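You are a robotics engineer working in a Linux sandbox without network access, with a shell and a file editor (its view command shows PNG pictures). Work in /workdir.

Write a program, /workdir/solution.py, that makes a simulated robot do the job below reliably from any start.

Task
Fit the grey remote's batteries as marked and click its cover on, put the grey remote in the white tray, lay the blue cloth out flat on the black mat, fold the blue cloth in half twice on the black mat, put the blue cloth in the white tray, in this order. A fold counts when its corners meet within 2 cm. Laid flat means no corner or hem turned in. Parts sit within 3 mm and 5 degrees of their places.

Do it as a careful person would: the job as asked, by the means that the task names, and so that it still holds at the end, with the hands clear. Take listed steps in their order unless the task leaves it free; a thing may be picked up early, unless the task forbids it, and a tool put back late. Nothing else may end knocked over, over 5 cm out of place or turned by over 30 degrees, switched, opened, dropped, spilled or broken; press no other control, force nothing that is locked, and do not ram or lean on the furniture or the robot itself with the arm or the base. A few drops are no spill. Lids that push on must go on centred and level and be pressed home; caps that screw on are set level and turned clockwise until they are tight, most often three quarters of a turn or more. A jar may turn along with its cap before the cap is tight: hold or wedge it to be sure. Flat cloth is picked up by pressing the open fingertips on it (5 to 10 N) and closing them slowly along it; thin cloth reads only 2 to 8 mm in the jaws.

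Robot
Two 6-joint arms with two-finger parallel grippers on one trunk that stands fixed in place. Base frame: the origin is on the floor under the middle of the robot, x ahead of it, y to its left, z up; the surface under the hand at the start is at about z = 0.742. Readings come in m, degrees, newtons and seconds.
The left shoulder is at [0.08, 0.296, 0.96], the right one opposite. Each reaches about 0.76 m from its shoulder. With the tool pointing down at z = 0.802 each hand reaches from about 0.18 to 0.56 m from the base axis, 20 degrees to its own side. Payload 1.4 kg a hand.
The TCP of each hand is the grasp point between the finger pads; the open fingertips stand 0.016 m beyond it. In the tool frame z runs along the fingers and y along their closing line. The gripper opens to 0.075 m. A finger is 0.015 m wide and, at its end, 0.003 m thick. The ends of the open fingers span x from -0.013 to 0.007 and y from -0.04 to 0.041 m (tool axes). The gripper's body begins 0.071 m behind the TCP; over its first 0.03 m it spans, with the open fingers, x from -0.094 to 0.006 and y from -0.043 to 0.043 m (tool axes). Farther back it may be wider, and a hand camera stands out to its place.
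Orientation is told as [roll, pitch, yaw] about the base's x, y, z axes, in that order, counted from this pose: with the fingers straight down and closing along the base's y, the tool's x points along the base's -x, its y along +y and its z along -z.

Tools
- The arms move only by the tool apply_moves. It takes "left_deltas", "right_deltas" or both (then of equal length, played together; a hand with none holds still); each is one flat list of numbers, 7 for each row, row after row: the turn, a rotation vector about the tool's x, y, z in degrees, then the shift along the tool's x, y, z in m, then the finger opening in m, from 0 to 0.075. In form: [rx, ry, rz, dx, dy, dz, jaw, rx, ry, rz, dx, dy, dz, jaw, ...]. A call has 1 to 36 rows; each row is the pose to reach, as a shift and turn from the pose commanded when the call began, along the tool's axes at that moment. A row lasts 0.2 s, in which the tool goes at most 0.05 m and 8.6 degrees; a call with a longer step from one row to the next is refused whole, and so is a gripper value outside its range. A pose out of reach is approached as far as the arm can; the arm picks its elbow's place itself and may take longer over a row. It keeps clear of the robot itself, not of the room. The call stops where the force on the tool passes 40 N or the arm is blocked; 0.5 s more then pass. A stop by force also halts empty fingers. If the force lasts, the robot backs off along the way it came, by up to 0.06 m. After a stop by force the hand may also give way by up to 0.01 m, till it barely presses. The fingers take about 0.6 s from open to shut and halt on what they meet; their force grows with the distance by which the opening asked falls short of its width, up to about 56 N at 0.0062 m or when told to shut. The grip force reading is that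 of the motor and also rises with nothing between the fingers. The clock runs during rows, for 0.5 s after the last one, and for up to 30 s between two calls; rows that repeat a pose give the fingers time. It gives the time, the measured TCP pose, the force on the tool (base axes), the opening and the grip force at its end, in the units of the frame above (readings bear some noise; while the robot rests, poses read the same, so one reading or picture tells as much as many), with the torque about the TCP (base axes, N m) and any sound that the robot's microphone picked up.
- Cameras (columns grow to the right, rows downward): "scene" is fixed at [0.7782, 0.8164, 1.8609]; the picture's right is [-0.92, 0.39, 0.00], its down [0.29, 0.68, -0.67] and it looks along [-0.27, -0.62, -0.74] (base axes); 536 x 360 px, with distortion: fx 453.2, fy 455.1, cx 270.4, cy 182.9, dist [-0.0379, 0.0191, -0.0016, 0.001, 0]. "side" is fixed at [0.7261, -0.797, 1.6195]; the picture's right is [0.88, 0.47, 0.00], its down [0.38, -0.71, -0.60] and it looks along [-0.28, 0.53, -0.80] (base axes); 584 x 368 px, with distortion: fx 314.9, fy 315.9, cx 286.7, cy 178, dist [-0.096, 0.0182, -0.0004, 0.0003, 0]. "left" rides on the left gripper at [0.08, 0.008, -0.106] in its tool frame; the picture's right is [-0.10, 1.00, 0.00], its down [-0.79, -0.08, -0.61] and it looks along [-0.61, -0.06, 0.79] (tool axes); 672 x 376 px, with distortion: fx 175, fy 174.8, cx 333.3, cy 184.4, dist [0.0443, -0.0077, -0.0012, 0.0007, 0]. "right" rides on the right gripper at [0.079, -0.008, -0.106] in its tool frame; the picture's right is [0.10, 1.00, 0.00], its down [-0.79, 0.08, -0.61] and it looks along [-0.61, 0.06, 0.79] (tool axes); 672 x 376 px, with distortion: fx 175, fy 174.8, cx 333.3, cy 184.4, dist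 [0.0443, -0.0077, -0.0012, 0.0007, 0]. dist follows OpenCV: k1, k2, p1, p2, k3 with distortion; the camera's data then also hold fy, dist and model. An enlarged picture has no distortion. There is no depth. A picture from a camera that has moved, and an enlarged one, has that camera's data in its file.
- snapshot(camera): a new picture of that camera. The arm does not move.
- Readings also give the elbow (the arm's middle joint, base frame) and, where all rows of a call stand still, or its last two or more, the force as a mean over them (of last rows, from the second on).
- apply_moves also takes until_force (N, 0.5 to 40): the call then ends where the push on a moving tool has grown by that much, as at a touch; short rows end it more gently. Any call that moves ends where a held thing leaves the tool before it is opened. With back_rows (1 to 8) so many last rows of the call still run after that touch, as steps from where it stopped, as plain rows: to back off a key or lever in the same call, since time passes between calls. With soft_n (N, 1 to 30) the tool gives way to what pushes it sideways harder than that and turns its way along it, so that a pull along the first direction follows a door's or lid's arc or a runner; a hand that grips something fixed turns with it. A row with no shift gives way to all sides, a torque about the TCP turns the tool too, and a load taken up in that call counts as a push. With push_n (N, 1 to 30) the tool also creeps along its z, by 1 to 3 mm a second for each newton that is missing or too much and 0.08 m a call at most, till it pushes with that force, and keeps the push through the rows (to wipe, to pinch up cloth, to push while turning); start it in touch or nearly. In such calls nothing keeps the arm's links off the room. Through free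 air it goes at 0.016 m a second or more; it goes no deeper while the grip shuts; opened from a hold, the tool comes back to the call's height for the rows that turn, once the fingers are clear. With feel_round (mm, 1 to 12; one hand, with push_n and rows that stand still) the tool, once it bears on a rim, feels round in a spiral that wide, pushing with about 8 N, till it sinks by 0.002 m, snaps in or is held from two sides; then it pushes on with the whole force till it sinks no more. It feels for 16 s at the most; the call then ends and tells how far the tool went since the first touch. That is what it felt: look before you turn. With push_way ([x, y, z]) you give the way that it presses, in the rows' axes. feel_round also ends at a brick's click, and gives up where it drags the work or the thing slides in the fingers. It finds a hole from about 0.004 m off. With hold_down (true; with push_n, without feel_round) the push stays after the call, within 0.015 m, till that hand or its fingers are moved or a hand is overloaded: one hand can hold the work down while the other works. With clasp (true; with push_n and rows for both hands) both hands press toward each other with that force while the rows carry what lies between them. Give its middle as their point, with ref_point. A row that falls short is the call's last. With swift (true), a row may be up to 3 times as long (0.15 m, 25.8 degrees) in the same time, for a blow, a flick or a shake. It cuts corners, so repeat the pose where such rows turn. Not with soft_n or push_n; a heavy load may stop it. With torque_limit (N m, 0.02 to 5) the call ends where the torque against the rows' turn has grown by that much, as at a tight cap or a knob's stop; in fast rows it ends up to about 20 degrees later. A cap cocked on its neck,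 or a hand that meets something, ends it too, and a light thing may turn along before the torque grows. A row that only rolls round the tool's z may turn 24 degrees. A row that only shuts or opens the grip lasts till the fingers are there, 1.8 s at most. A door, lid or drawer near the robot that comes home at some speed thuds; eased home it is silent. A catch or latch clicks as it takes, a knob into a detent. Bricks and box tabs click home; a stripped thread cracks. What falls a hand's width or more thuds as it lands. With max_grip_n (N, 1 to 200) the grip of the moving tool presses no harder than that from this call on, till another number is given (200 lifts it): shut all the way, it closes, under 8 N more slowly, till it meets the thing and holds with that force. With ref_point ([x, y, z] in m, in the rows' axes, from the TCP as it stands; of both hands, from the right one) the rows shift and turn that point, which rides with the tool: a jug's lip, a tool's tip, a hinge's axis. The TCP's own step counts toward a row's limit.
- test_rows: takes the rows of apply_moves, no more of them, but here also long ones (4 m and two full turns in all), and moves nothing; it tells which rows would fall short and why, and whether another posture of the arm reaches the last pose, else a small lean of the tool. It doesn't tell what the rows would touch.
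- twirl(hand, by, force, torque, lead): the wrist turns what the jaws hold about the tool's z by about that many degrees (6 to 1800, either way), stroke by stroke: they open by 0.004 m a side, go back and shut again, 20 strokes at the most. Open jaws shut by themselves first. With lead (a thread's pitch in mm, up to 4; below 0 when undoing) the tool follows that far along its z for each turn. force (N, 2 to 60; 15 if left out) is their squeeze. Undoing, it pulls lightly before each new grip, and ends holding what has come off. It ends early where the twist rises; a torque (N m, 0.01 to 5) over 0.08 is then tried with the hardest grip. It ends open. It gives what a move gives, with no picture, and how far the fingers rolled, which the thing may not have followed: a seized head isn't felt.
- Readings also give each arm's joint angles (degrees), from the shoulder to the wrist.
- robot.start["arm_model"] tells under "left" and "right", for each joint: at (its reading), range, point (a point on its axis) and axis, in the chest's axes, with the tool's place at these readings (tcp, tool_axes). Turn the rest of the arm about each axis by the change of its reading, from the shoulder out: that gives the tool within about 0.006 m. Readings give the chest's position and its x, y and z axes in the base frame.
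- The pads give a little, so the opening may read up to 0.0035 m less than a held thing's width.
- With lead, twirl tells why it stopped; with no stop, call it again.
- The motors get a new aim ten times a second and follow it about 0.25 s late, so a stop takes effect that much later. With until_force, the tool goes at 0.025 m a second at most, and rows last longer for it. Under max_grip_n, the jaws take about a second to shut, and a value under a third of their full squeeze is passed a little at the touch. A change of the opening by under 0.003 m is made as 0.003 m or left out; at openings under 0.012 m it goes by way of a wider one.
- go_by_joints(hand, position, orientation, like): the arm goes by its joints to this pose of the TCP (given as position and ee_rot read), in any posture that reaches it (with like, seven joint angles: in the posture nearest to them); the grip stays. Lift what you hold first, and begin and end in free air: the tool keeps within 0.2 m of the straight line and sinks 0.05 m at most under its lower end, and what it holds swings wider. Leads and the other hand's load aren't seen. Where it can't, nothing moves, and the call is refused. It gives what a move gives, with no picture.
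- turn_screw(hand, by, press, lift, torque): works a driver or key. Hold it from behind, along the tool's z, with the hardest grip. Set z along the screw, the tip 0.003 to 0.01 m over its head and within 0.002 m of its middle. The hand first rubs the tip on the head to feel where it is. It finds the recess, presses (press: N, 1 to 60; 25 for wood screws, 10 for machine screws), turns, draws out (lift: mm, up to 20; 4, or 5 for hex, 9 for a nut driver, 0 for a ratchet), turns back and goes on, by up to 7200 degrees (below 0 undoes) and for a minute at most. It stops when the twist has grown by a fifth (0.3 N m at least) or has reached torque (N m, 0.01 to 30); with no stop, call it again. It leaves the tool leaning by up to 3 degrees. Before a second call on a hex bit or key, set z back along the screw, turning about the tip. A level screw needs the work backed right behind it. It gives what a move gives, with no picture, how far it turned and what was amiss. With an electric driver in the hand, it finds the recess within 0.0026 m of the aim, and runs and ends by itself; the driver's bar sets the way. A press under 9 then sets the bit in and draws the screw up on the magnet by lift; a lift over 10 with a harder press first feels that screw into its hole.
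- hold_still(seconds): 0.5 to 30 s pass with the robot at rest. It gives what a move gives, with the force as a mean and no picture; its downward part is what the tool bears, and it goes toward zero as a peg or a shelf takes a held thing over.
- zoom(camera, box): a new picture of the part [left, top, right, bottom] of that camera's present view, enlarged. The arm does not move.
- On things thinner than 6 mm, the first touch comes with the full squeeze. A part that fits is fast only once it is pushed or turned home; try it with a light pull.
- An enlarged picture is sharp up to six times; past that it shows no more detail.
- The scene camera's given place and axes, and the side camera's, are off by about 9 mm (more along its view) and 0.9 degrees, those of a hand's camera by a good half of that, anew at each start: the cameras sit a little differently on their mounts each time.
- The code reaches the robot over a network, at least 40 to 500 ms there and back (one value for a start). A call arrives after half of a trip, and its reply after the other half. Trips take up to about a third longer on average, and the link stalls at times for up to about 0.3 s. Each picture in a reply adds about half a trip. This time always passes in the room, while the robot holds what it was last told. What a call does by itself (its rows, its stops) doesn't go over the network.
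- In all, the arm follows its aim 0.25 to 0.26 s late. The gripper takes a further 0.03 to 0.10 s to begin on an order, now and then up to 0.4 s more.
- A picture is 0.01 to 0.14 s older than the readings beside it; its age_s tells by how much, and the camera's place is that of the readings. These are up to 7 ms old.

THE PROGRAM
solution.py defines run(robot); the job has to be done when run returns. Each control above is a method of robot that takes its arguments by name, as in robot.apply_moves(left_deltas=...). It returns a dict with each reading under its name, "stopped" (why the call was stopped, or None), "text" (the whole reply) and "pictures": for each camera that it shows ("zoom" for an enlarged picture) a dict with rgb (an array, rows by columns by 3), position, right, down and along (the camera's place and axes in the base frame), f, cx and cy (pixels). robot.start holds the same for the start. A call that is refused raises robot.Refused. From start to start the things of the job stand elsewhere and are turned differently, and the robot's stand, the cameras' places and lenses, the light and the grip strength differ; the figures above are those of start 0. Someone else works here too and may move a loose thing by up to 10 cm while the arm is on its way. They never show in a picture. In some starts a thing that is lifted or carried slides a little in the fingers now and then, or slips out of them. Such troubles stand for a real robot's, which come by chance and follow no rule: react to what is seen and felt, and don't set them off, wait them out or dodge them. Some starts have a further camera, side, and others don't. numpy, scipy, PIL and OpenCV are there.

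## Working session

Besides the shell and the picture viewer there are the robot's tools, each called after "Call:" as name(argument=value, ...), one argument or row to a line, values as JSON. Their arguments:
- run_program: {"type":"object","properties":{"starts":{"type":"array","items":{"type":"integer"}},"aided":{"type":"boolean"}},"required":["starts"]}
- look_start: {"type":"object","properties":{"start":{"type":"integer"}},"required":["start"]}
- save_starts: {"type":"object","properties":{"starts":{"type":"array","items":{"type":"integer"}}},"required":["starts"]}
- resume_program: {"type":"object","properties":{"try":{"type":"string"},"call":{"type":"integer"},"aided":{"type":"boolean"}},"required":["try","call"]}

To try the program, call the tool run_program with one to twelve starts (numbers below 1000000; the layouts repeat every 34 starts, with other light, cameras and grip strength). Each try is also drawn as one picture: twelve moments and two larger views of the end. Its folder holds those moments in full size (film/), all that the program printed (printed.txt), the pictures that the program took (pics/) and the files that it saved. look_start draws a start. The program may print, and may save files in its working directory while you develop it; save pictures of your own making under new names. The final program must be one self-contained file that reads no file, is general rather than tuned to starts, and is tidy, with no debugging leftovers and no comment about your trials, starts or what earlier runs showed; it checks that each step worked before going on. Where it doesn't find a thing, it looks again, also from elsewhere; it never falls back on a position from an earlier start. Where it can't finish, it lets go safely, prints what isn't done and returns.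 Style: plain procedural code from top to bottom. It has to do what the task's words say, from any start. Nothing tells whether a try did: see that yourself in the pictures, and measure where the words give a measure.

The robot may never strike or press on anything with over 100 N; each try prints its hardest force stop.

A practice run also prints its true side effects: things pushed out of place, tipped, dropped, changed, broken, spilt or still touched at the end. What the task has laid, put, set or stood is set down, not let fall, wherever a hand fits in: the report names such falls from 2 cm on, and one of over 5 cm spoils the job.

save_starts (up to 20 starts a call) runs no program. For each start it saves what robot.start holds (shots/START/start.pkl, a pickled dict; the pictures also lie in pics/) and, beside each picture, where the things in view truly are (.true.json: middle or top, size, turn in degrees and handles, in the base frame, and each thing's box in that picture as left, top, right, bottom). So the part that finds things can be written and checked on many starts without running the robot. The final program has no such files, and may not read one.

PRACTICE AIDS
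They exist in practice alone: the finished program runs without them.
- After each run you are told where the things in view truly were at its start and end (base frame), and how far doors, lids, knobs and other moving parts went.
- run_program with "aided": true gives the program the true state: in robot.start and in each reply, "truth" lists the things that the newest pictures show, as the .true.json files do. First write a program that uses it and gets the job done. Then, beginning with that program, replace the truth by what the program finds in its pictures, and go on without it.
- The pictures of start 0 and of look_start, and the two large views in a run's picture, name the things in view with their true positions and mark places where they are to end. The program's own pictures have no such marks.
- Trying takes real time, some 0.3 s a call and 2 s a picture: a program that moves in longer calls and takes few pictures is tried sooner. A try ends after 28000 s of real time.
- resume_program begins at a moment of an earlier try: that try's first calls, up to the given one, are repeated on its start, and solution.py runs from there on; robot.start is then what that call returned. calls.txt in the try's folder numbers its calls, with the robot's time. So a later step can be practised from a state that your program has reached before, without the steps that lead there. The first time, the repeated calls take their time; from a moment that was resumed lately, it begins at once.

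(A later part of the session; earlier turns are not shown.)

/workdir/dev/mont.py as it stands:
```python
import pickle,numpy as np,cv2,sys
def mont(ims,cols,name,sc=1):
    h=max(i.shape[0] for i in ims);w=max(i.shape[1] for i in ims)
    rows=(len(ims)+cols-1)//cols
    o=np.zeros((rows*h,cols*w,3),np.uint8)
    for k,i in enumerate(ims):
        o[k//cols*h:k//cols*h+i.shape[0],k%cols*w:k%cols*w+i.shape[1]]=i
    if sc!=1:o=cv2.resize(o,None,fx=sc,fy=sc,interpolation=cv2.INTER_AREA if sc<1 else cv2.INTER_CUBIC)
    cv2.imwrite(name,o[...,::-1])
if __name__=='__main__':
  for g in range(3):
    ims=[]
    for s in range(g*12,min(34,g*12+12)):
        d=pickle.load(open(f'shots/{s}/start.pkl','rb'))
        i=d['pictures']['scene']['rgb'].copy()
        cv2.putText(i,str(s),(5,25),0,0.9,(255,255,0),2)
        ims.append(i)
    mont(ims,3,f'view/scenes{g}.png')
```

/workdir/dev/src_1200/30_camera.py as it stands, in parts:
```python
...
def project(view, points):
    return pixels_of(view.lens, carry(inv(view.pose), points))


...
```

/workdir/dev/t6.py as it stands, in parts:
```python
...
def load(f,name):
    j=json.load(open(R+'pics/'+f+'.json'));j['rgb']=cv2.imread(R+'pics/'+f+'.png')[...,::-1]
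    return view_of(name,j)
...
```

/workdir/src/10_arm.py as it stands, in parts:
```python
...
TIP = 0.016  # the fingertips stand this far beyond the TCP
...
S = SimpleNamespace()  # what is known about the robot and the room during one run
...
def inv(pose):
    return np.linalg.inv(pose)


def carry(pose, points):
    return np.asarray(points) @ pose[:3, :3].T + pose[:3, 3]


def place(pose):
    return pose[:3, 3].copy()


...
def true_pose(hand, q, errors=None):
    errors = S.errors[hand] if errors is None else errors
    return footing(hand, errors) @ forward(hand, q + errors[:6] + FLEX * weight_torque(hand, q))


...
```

```bash
cd /workdir; for s in 45 46 49; do echo == $s; cut -c1-400 runs/101_start$s/log.txt | grep -v "^\[.*\]    >>.*heard" | grep -v "dipped\|slid \|level\|  down\|calib\|thumb\|pressing" | tail -n +1 | awk '/search cover|search remote/{c++; if(c>14) next} {print}' | tail -55; done
```

```text
== 45
[  330| 374] TRUE [('red', [42.0, 10.0, 12.0], -180, 9), ('red', [42.0, -8.0, 12.0], -179, 2), ('bat', [42.0, 1.0, 17.0], 1, 0)]
[  342| 381]   fit remote [0.54, 0.73]
[  342| 381]   fitted cover [-0.  -0.1 -1. ] [0.  0.2 1.1] 0.93 True
[  342| 382] TRUE [('red', [42.0, 10.0, 12.0], -180, 9), ('red', [42.0, -8.0, 12.0], -179, 2), ('bat', [42.0, 1.0, 17.0], 1, 0)]
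[  354| 391] search tray [ 0.48  -0.524  0.74 ] 176 0.78
[  361| 398] tray [ 0.4801 -0.5278  0.7412] 174.77673867030052 0.6877192982456141
[  367| 401]   fit remote [0.41, 0.72]
[  373| 404]   again [-0.6 -3.2  1.5] 0.52
[  377| 407] at grasp right p [ 0.4179 -0.0297  0.7775] err [10.9 -2.1 12.2] [ 1.1 -1.5 -0.6] F [0.7, -3.0, 16.5] gap 0.0638 0.1 q [39. 63. 55. 61. 89. -2.]
[  377| 407] MISHAP a finger landed on something beside the remote
[  385| 414] search tray [ 0.48  -0.524  0.74 ] 176 0.78
[  392| 420] tray [ 0.4804 -0.5271  0.7412] 174.76776215408537 0.6866197183098591
[  401| 430] search remote [ 0.402 -0.03   0.74 ] -135 1.19
[  408| 434]   fit remote [0.43, 0.74]
[  415| 441]   again [-1.4 -1.5  0.6] 0.61
[  418| 446]    >> 268 stopped in row 2 (right hand): the force on the tool passed its limit at 40 N (the readings are from after the stop); the commanded pose is now the measured one
[  418| 446]    STOP stopped in row 2 (right hand): the force on the tool passed its limit at 40 N (the readings are from after the stop); the commanded pose is now the measured one [([0.2725, 0.4429, 1.0053], [-0.3, 0.5, -0.4], [0.0, 0.03, 0.01], [-31.3, -2.6, 0.0, 100.5, 73.4, 87.8, -23.8], array([-31.,  -2., 100.,  73.,  88., -24.])), ([0.3995, 0.0078, 0.7594], [-0.8, 0.2, 1.4], [-0.06, -0.08, 
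[  420| 446] at grasp right p [ 0.3979 -0.0148  0.7575] err [0. 0. 0.] [ 0. -0. -0.] F [-0.8, 0.2, 1.4] gap 0.0638 0.0 q [42. 65. 56. 59. 88. -2.]
[  422| 449] MISHAP the remote did not come up in the fingers
[  432| 463] search tray [ 0.48  -0.524  0.74 ] 176 0.78
[  440| 473] tray [ 0.4804 -0.5278  0.7412] 174.73161510372373 0.6690140845070423
[  449| 486] search remote [ 0.358 -0.398  0.74 ] 85 0.47
[  449| 489] search remote [ 0.42 -0.05  0.74] -130 0.63
[  461| 504] search remote [ 0.356 -0.398  0.74 ] 85 0.47
[  461| 507] search remote [ 0.61  -0.426  0.74 ] 120 0.62
[  472| 523] search remote [ 0.356 -0.396  0.74 ] 85 0.47
[  472| 525] search remote [ 0.354 -0.394  0.74 ] 85 0.51
[  484| 542] search remote [ 0.356 -0.398  0.74 ] 85 0.5
[  484| 544] search remote [ 0.41  -0.062  0.74 ] 45 0.7
[  499| 563] search remote [ 0.356 -0.398  0.74 ] 85 0.49
[  499| 565] search remote [ 0.612 -0.426  0.74 ] 120 0.61
[  508| 574]   fit remote [0.13, 0.07]
[  576| 678]   fit remote [0.09, 0.07]
[  643| 779]   fit remote [0.08, 0.08]
[  643| 779] MISHAP the remote could not be made out closely
[  650| 789] search tray [ 0.48  -0.524  0.74 ] 176 0.78
[  658| 799] tray [ 0.4804 -0.5277  0.7412] 174.7657347432844 0.6784452296819788
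[  728| 897]   fit remote [0.09, 0.08]
[  794| 987]   fit remote [0.07, 0.06]
[  858|1081]   fit remote [0.11, 0.08]
[  858|1081] MISHAP the remote could not be made out closely
[  865|1091] search tray [ 0.48  -0.524  0.74 ] 176 0.78
[  873|1098] tray [ 0.4804 -0.5274  0.7413] 174.75123230582685 0.696113074204947
[  942|1202]   fit remote [0.1, 0.1]
[ 1009|1299]   fit remote [0.06, 0.1]
[ 1075|1384]   fit remote [0.07, 0.08]
[ 1075|1384] MISHAP the remote could not be made out closely
[ 1075|1384] GIVING UP Traceback (most recent call last):
  File "solution.py", line 2324, in run
    attempt(stow_remote); PEEK[0] = False; save_state('stowed')
    ~~~~~~~^^^^^^^^^^^^^
  File "solution.py", line 1293, in attempt
    raise Failed("too many mishaps")
<run_path>.Failed: too many mishaps

== 46
[  171| 215]   fit battery [1.0, 0.63]
[  174| 219]   again [0. 0. 0.] 0.0
[  176| 220] at grasp left p [0.1949 0.218  0.7596] err [-1.6  0.8 -0. ] [ 0.2  0.1 -0.1] F [-0.4, -1.6, 2.7] gap 0.0259 0.0 q [ 16.  16. 147.  24.  86.  30.]
[  182| 232]   over remote [-0.7 -0.   0.2] 0.58 held [-0.3 -0.8 12. ] 0.74
[  196| 254]    pressed 8 [ 0.8 -0.5 -0.7] [-0.4, 0.4, -0.5]
[  200| 259]   fit remote [0.73, 0.73]
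[  200| 259]   fitted battery [-1.1  0.2  2.4] [1.1 0.2 2.8] 0.78 True
[  200| 260] TRUE [('red', [41.0, 8.0, 12.0], -180, 26), ('red', [41.0, -9.0, 14.0], -180, 2), ('bat', [-20.0, -192.0, 4.0], -136, 0)]
[  212| 274]   fit remote [0.75, 0.75]
[  212| 274]   fitted battery [-0.9  0.2  0.5] [0.9 0.2 0.8] 0.81 True
[  212| 275] TRUE [('red', [43.0, 8.0, 12.0], -180, 26), ('red', [42.0, -10.0, 12.0], -180, 10), ('bat', [-19.0, -193.0, 4.0], -136, 0)]
[  220| 287] search cover [0.232 0.16  0.74 ] 90 0.86
[  224| 291]   fit cover [0.95]
[  228| 294]   again [ 0.4  0.4 -0.3] 0.94
[  229| 296] at grasp left p [0.2342 0.1571 0.7589] err [ 0.1  0.6 -0.2] [0.2 0.3 0.1] F [0.2, 0.8, 2.9] gap 0.0598 0.0 q [ 43.  20. 138.  24.  88. -46.]
[  234| 304]    >> 162 left tool
[  236| 304] MISHAP the cover slipped out of the fingers
[  245| 315] search cover [ 0.328 -0.016  0.74 ] 50 0.92
[  249| 319]   fit cover [0.62]
[  252| 322]   again [-0.7  0.8  0.9] 0.56
[  254| 324] at grasp left p [ 0.3277 -0.0209  0.7649] err [0.3 0.6 0.6] [-0.   0.2  0.1] F [1.9, -0.3, 1.3] gap 0.0608 0.1 q [ 55.  46.  91.  44.  91. -77.]
[  259| 333]   over remote [ 0.1 -0.5 -0.8] 0.67 held [-1.8  1.6 18.4] 0.54
[  273| 357]    pressed 18 [ 4.6 -0.8 -6.2] [-0.8, -0.6, 0.2]
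[  282| 366]   fit remote [0.71, 0.71]
[  282| 366]   fitted cover [-2.4 -3.4  7.7] [2.4 3.7 9.1] 0.73 False
[  282| 367] TRUE [('red', [43.0, 8.0, 12.0], -180, 26), ('bat', [38.0, -6.0, 20.0], -180, 14)]
[  282| 367] MISHAP the cover is not home
[  289| 373]   fit cover [0.51]
[  294| 381] search cover [ 0.324 -0.012  0.74 ] 50 0.82
[  299| 386]   fit cover [0.34]
[  305| 395] search cover [ 0.326 -0.012  0.74 ] 50 0.81
[  309| 399]   fit cover [0.32]
[  309| 399] MISHAP the cover could not be made out closely
[  316| 406] search cover [ 0.324 -0.012  0.74 ] 50 0.81
[  320| 410]   fit cover [0.32]
[  326| 418] search cover [ 0.324 -0.012  0.74 ] 50 0.81
[  330| 423]   fit cover [0.33]
[  336| 432] search cover [ 0.326 -0.012  0.74 ] 50 0.82
[  340| 435]   fit cover [0.33]
[  340| 435] MISHAP the cover could not be made out closely
[  346| 443] search cover [ 0.326 -0.012  0.74 ] 50 0.82
[  351| 446]   fit cover [0.3]
[  356| 452] search cover [ 0.324 -0.012  0.74 ] 50 0.82
[  361| 454]   fit cover [0.35]
[  366| 460] search cover [ 0.326 -0.012  0.74 ] 50 0.83
[  371| 463]   fit cover [0.32]
[  371| 463] MISHAP the cover could not be made out closely
[  371| 463] GIVING UP Traceback (most recent call last):
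  File "solution.py", line 2322, in run
    attempt(fit_part, "cover", 0)
    ~~~~~~~^^^^^^^^^^^^^^^^^^^^^^
  File "solution.py", line 1293, in attempt
    raise Failed("too many mishaps")
<run_path>.Failed: too many mishaps

== 49
[   74|  79] STATE cal call 37
[   82|  99] search remote [0.49  0.136 0.74 ] 95 1.01
[   89| 106]   fit remote [0.49, 0.5]
[   92| 109]   again [ 1.4 -1.   1. ] 0.5
[   94| 111] at grasp left p [0.4913 0.1292 0.7605] err [-0.7 -0.7 -0.7] [-0.1  0.  -0.2] F [0.7, 0.1, 2.8] gap 0.0639 0.1 q [ 25.  61.  63.  56.  91. -63.]
[  105| 126] put down left p [ 0.4117 -0.0657  0.7639] err [-1.   0.8  7.9] [ 0.8 -0.1 -0. ] F [1.7, -2.9, 5.3] gap 0.0474 40.7 q [40. 70. 44. 67. 90. 80.]
[  110| 131]   fit remote [0.64, 0.63]
[  110| 131] marks {1: np.float32(-0.46057326), -1: np.float32(-0.39114845)}
[  118| 143] search battery [0.414 0.16  0.747] -110 0.48
[  127| 151]   fit battery [0.97, 0.73]
[  127| 152] MISHAP there is no free place for the battery
[  132| 158]   fit battery [0.98, 0.78]
[  132| 160] MISHAP there is no free place for the battery
[  138| 166]   fit battery [0.98, 0.73]
[  138| 168] MISHAP there is no free place for the battery
[  144| 174]   fit battery [0.97, 0.58]
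[  144| 176] MISHAP there is no free place for the battery
[  150| 182]   fit battery [0.99, 0.58]
[  150| 184] MISHAP there is no free place for the battery
[  150| 184] GIVING UP Traceback (most recent call last):
  File "solution.py", line 2320, in run
    attempt(fit_part, "battery", slot)
    ~~~~~~~^^^^^^^^^^^^^^^^^^^^^^^^^^^
  File "solution.py", line 1293, in attempt
    raise Failed("too many mishaps")
<run_path>.Failed: too many mishaps
```

View /workdir/runs/101_start35/film.png

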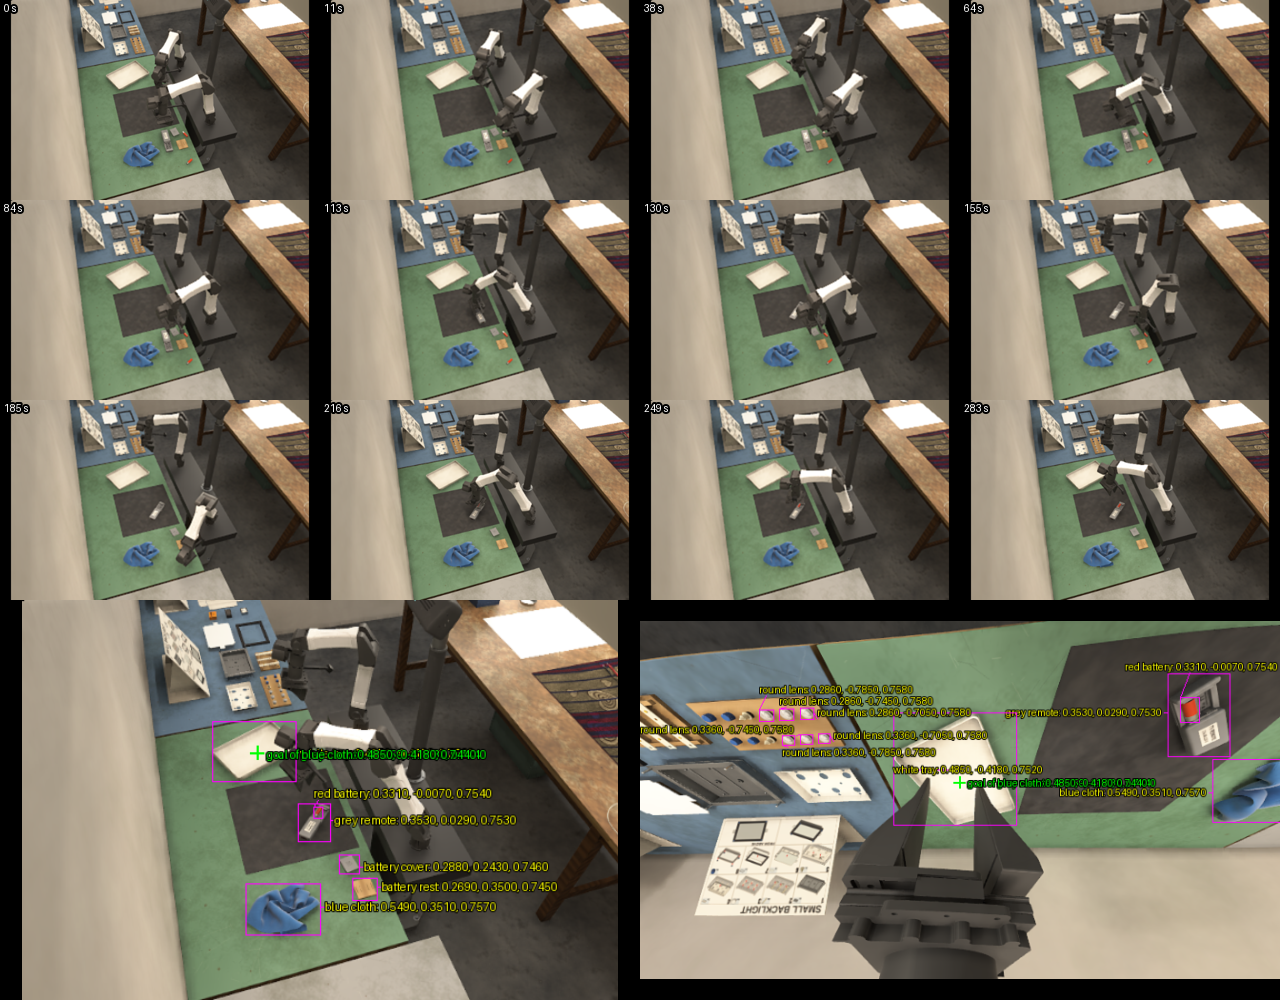

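```bash
cd /workdir; ls runs/101_start39/f*.png | tr '\n' ' '; ls runs/101_start46/f*.png | tr '\n' ' '; cat dev/m.py; python dev/m.py a 3 0.65 runs/101_start39/f16.png runs/101_start39/f17.png runs/101_start39/f18.png runs/101_start46/f17.png runs/101_start46/f18.png runs/101_start46/f19.png runs/101_start46/f20.png runs/101_start46/f21.png runs/101_start46/f22.png
```

```text
runs/101_start39/f01.png runs/101_start39/f02.png runs/101_start39/f03.png runs/101_start39/f04.png runs/101_start39/f05.png runs/101_start39/f06.png runs/101_start39/f07.png runs/101_start39/f08.png runs/101_start39/f09.png runs/101_start39/f10.png runs/101_start39/f11.png runs/101_start39/f12.png runs/101_start39/f13.png runs/101_start39/f14.png runs/101_start39/f15.png runs/101_start39/f16.png runs/101_start39/f17.png runs/101_start39/f18.png runs/101_start39/f19.png runs/101_start39/f20.png runs/101_start39/f21.png runs/101_start39/f22.png runs/101_start39/f23.png runs/101_start39/f24.png runs/101_start39/f25.png runs/101_start39/f26.png runs/101_start39/f27.png runs/101_start39/f28.png runs/101_start39/f29.png runs/101_start39/f30.png runs/101_start39/f31.png runs/101_start39/f32.png runs/101_start39/f33.png runs/101_start39/film.png runs/101_start46/f01.png runs/101_start46/f02.png runs/101_start46/f03.png runs/101_start46/f04.png runs/101_start46/f05.png runs/101_start46/f06.png runs/101_start46/f07.png runs/101_start46/f08.png runs/101_start46/f09.png runs/101_start46/f10.png runs/101_start46/f11.png runs/101_start46/f12.png runs/101_start46/f13.png runs/101_start46/f14.png runs/101_start46/f15.png runs/101_start46/f16.png runs/101_start46/f17.png runs/101_start46/f18.png runs/101_start46/f19.png runs/101_start46/f20.png runs/101_start46/f21.png runs/101_start46/f22.png runs/101_start46/f23.png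 runs/101_start46/f24.png runs/101_start46/f25.png runs/101_start46/f26.png runs/101_start46/f27.png runs/101_start46/f28.png runs/101_start46/f29.png runs/101_start46/f30.png runs/101_start46/f31.png runs/101_start46/f32.png runs/101_start46/f33.png runs/101_start46/f34.png runs/101_start46/film.png import sys,cv2,numpy as np
sys.path.insert(0,'/workdir/dev')
from mont import mont
# usage: m.py out cols scale files...
out=sys.argv[1];cols=int(sys.argv[2]);sc=float(sys.argv[3])
ims=[]
for f in sys.argv[4:]:
    i=cv2.imread(f)[...,::-1].copy()
    cv2.putText(i,f.split('/')[-1][:-4],(5,18),0,0.55,(255,255,0),2)
    ims.append(i)
mont(ims,cols,'/workdir/view/'+out+'.png',sc)
```

View /workdir/view/a.png

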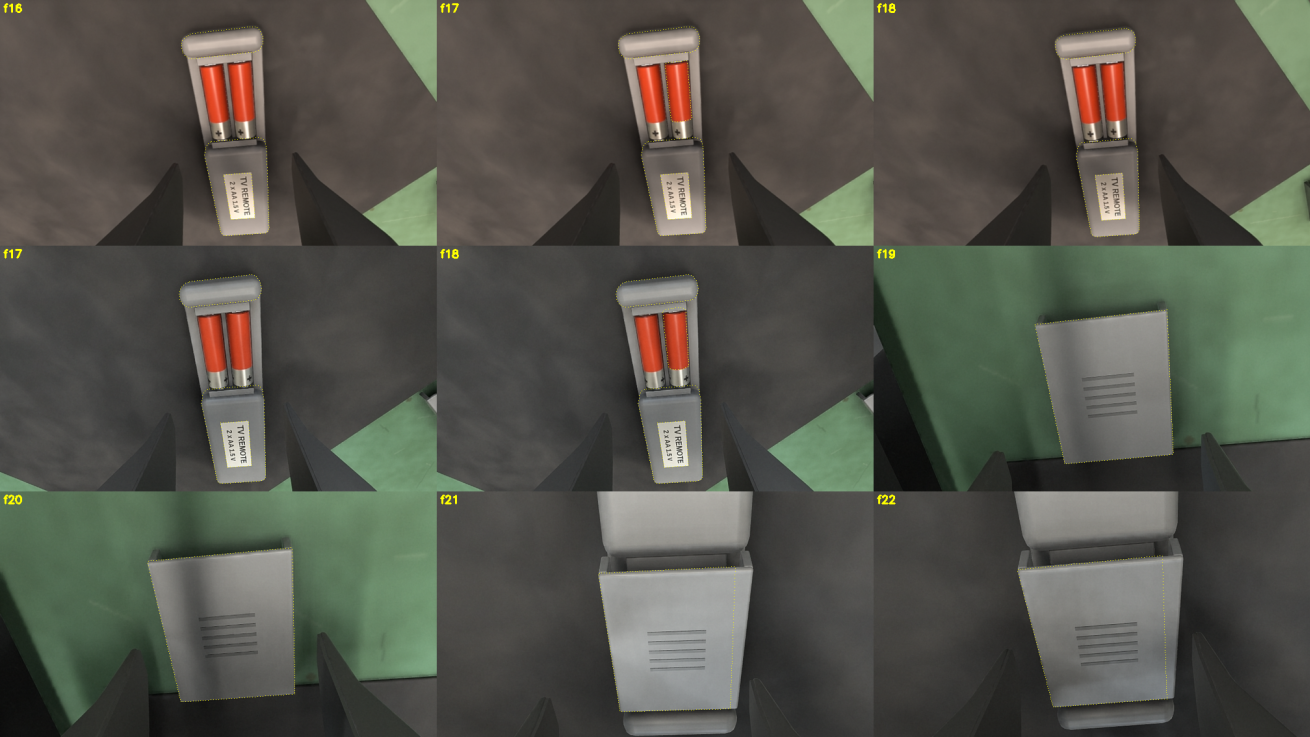

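```bash
cd /workdir; python dev/m.py a 3 0.65 runs/101_start39/f21.png runs/101_start39/f22.png runs/101_start39/f23.png runs/101_start46/f23.png runs/101_start46/f24.png runs/101_start46/f25.png runs/101_start46/f26.png runs/101_start46/f27.png runs/101_start46/f28.png; grep -v "^\[.*\]    >>.*heard" runs/101_start45/log.txt | grep -v "dipped\|slid \|level\|  down\|thumb\|pressing" | cut -c1-250 | head -60
```

```text
[   36|  40] calib right 8 [  0.07  -0.05  -0.01   0.31   0.96  -2.66  -4.3  -19.24  -4.45  -0.    -0.89   0.44   5.    -0.58  -7.53   0.04  -0.55  -0.04] [1.8 1.2 2.3 1.9 1.2 1.4 2.9 1.6]
[   69|  71] calib left 6 [ -0.02  -0.13   0.32  -0.43  -1.04   2.37  -4.81 -19.19  -6.51   0.17  -1.01   0.11  -1.3   -0.19  -0.04   0.73  -0.15  -0.04] [5.1 1.2 1.2 2.2 1.9 1.2]
[   73|  74] STATE cal call 37
[   80|  90] search remote [0.43 0.14 0.74] 10 1.16
[   89|  96]   fit remote [0.55, 0.67]
[   92| 100]   again [ 0.3  0.3 -0.4] 0.71
[   94| 102] at grasp left p [0.4287 0.1381 0.762 ] err [ 0.8 -0.1 -0.4] [-0.1 -0.2 -0. ] F [0.4, 1.3, 1.7] gap 0.0641 0.0 q [18. 49. 85. 46. 91. 26.]
[   96| 106]    >> 55 left tool
[   98| 106] MISHAP the remote did not come up in the fingers
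[  109| 120] search remote [0.432 0.14  0.74 ] 10 1.13
[  118| 127]   fit remote [0.52, 0.66]
[  124| 133]   again [ 0.2  0.4 -0.2] 0.67
[  126| 135] at grasp left p [0.4295 0.1389 0.7624] err [-0.4  0.5  0.2] [ 0.1 -0.  -0.1] F [0.1, 0.0, 1.2] gap 0.0644 0.0 q [18. 49. 84. 47. 91. 25.]
[  139| 153] put down left p [ 0.4103 -0.0275  0.7674] err [-2.7  0.4  2.5] [0.3 0.7 0.1] F [-1.5, 1.0, 4.8] gap 0.0473 41.1 q [ 47.  57.  68.  57.  92. -88.]
[  149| 162]   fit remote [0.61, 0.73]
[  149| 162] marks {1: np.float32(-0.45410413), -1: np.float32(-0.3927977)}
[  158| 175] search battery [0.424 0.224 0.747] 90 0.65
[  163| 179]   fit battery [0.91, 0.48]
[  166| 182]   again [-0.3  0.  -0.9] 0.94
[  168| 184] at grasp left p [0.4274 0.2239 0.7596] err [-0.2 -0.3  1.5] [ 0.1  0.1 -0.2] F [0.1, -1.1, 1.6] gap 0.0263 0.0 q [ 15.  40. 103.  38.  90. -79.]
[  174| 193]   over remote [ 1.5 -0.3 -1.6] 0.76 held [-0.3  1.1 13.7] 0.53
[  191| 213]    pressed 8 [ 2.9  0.9 -2.2] [3.7, -4.1, 1.6]
[  201| 225]   fit remote [0.62, 0.68]
[  201| 225]   fitted battery [-0.6 -0.   0.1] [0.6 0.1 0.3] 0.79 True
[  201| 226] TRUE [('red', [43.0, 9.0, 12.0], -180, 2), ('red', [-206.0, -232.0, 5.0], -42, 0), ('bat', [-275.0, -131.0, 4.0], 69, 0)]
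[  214| 238]   fit remote [0.6, 0.6]
[  214| 238]   fitted battery [ 0.2 -0.3 -2.5] [0.7 1.  7.1] 0.62 True
[  214| 239] TRUE [('red', [42.0, 10.0, 12.0], -180, 9), ('red', [-206.0, -232.0, 5.0], -42, 0), ('bat', [-275.0, -131.0, 4.0], 69, 0)]
[  223| 249] search battery [0.382 0.282 0.747] 180 0.63
[  229| 254]   fit battery [0.98, 0.74]
[  232| 257]   again [-0.2 -0.2 -0.1] 0.97
[  234| 258] at grasp left p [0.385  0.2795 0.7591] err [ 0.6 -0.3  0.9] [ 0.  -0.   0.1] F [0.9, -0.8, 2.0] gap 0.0263 0.1 q [ -0.  38. 106.  36.  91.   2.]
[  244| 273]   over remote [ 0.6 -0.1 -2.6] 0.69 held [-0.3  1.1 13.1] 0.53
[  260| 294]    pressed 8 [ 2.2  0.1 -1.5] [-0.8, 1.3, 1.4]
[  270| 304]   fit remote [0.63, 0.74]
[  270| 304]   fitted battery [0.2 0.  6. ] [0.2 0.  7. ] 0.67 True
[  270| 305] TRUE [('red', [41.0, 9.0, 12.0], -180, 8), ('red', [42.0, -10.0, 13.0], -180, 6), ('bat', [-277.0, -131.0, 4.0], 69, 0)]
[  283| 319]   fit remote [0.63, 0.71]
[  283| 319]   fitted battery [-1.3 -0.   1.4] [1.3 0.1 1.4] 0.65 True
[  283| 320] TRUE [('red', [41.0, 9.0, 12.0], -180, 9), ('red', [42.0, -10.0, 12.0], -180, 2), ('bat', [-277.0, -131.0, 4.0], 69, 0)]
[  292| 331] search cover [0.502 0.258 0.74 ] 115 0.88
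[  296| 334]   fit cover [0.95]
[  299| 337]   again [-0.4 -0.9  0. ] 0.93
[  301| 340] at grasp left p [0.5042 0.2581 0.7585] err [ 0.5 -0.8 -0.2] [ 0.1  0.  -0.1] F [-0.2, 0.0, 2.3] gap 0.0599 0.1 q [  7.  57.  71.  53.  90. -60.]
[  309| 355]   over remote [ 1.5  0.  -1.1] 0.91 held [ 0.2  1.2 17.2] 0.65
[  321| 368]    pressed 18 [2.1 0.7 0.2] [-0.7, 0.1, 1.4]
[  330| 374]   fit remote [0.5, 0.71]
[  330| 374]   fitted cover [-0.   0.  -0.9] [0.  0.2 1. ] 0.93 True
[  330| 374] TRUE [('red', [42.0, 10.0, 12.0], -180, 9), ('red', [42.0, -8.0, 12.0], -179, 2), ('bat', [42.0, 1.0, 17.0], 1, 0)]
[  342| 381]   fit remote [0.54, 0.73]
[  342| 381]   fitted cover [-0.  -0.1 -1. ] [0.  0.2 1.1] 0.93 True
[  342| 382] TRUE [('red', [42.0, 10.0, 12.0], -180, 9), ('red', [42.0, -8.0, 12.0], -179, 2), ('bat', [42.0, 1.0, 17.0], 1, 0)]
[  354| 391] search tray [ 0.48  -0.524  0.74 ] 176 0.78
[  361| 398] tray [ 0.4801 -0.5278  0.7412] 174.77673867030052 0.6877192982456141
[  367| 401]   fit remote [0.41, 0.72]
[  373| 404]   again [-0.6 -3.2  1.5] 0.52
[  377| 407] at grasp right p [ 0.4179 -0.0297  0.7775] err [10.9 -2.1 12.2] [ 1.1 -1.5 -0.6] F [0.7, -3.0, 16.5] gap 0.0638 0.1 q [39. 63. 55. 61. 89. -2.]
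[  377| 407] MISHAP a finger landed on something beside the remote
[  385| 414] search tray [ 0.48  -0.524  0.74 ] 176 0.78
[  392| 420] tray [ 0.4804 -0.5271  0.7412] 174.76776215408537 0.6866197183098591
```

View /workdir/view/a.png

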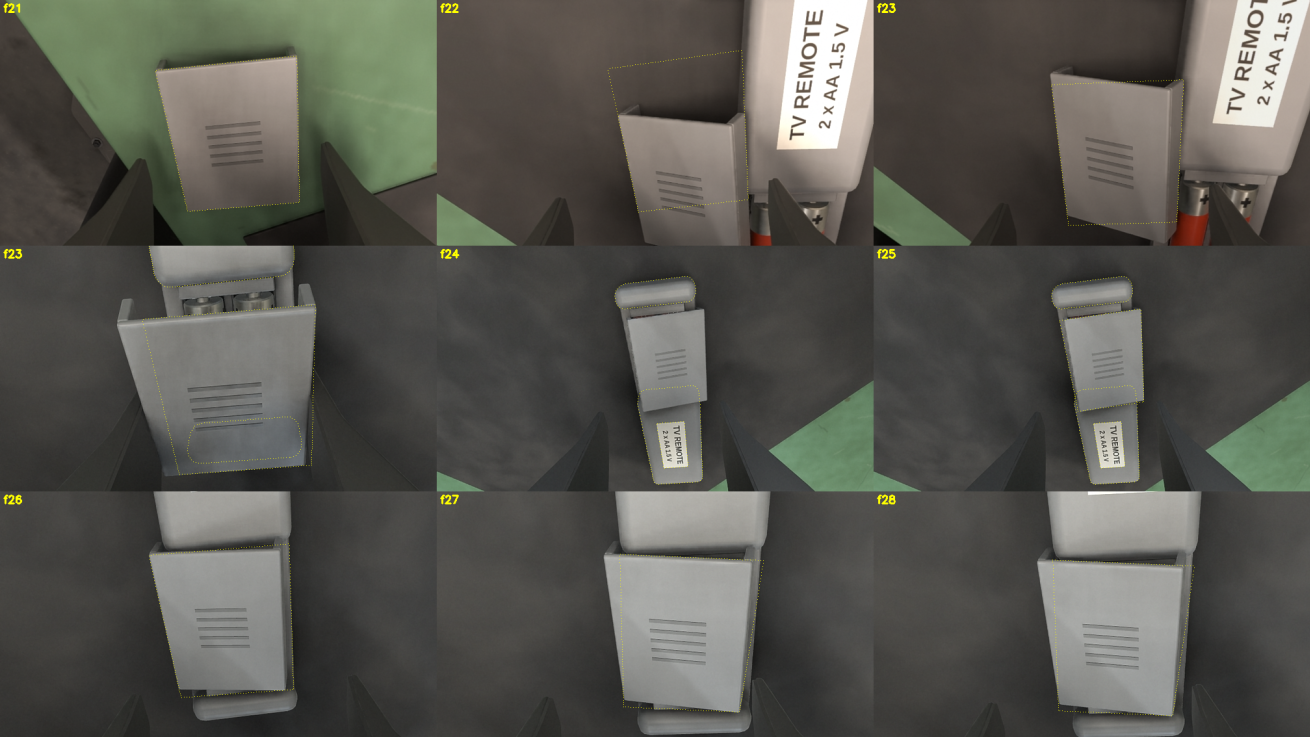

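```bash
cd /workdir; ls runs/101_start45/f*.png | wc -l; python dev/m.py a 3 0.65 runs/101_start45/f2[6-9].png runs/101_start45/f3[0-4].png; grep -n "STOP" runs/101_start45/log.txt | cut -c300-700; sed -n 243,272p runs/101_start45/calls.txt | tr '\n' ';'
```

```text
46
ray([-31.,  -2., 100.,  73.,  88., -24.])), ([0.3995, 0.0078, 0.7594], [-0.8, 0.2, 1.4], [-0.06, -0.08, 0.01], [41.7, 64.7, 0.0, 55.8, 59.0, 88.0, -2.2], array([40., 64., 55., 61., 89., -2.]))]
243 384.9 s zoom;244 385.2 s zoom;245 385.5 s snapshot;246 385.8 s snapshot;247 392.4 s apply_moves;248 392.6 s zoom;249 392.9 s zoom;250 393.2 s snapshot;251 393.6 s snapshot;252 395.2 s apply_moves;253 401.1 s apply_moves;254 401.4 s zoom;255 401.7 s zoom;256 402.0 s snapshot;257 402.3 s snapshot;258 408.4 s apply_moves;259 408.6 s zoom;260 410.2 s apply_moves;261 411.5 s apply_moves;262 412.6 s apply_moves;263 413.7 s apply_moves;264 414.9 s apply_moves;265 415.1 s zoom;266 416.8 s apply_moves;267 417.9 s apply_moves;268 419.5 s apply_moves;269 421.8 s apply_moves;270 423.1 s apply_moves;271 424.4 s apply_moves;272 425.4 s go_by_joints;
```

View /workdir/view/a.png

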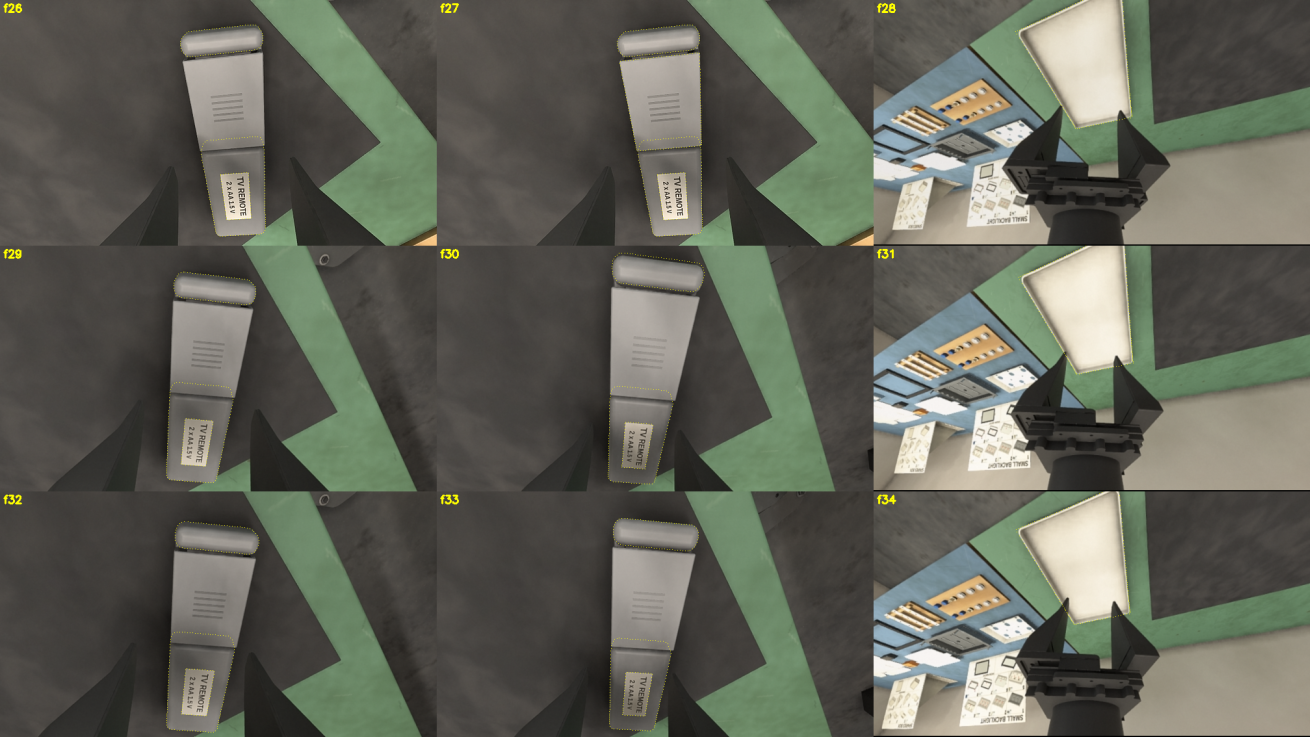

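```bash
cd /workdir; cat dev/hd.py; cat > dev/t10.py <<'E'
exec(open('/workdir/dev/hd.py').read())
import sys
ims=[]
for spec in sys.argv[1:]:
    run,f=spec.rsplit('/',1)
    S.__dict__.update(pickle.load(open(run+'/cal.pkl','rb')))
    v,things=pickle.load(open(run+'/'+f+'.view','rb'))
    q,g=v.arms[v.name];P_=true_pose(v.name,q)
    im=cv2.resize(cv2.convertScaleAbs(v.rgb[...,::-1],alpha=2.2),None,fx=2,fy=2)
    for s in(-1,1):
        for p in project(v,carry(P_,[[0,s*g/2,TIP],[0,s*g/2,0]])):
            cv2.circle(im,tuple(np.round(p*2+.5).astype(int).tolist()),3,(0,255,255),-1)
    print(v.name,g,np.round(place(inv(P_)@things[0][0])*1000,1))
    ims.append(im[300:,300:1100])
cv2.imwrite('/workdir/view/a.png',np.vstack([np.hstack(ims[i:i+2]) for i in range(0,len(ims),2)]))
E
python dev/t10.py runs/101_start45/f30 runs/101_start45/f33 runs/101_start45/f02 runs/101_start45/f27
```

```text
import sys,glob,pickle,json
exec(''.join(open(f).read() for f in sorted(glob.glob('/workdir/src/[1-8]*.py'))))
exec(open('/workdir/dev/dbg.py').read())
right 0.0641 [13.7  2.9 43.3]
right 0.0641 [ 6.7  8.  44.9]
left 0.0641 [-3.2  0.3 39.5]
left 0.0641 [19.   0.1 68.1]
```

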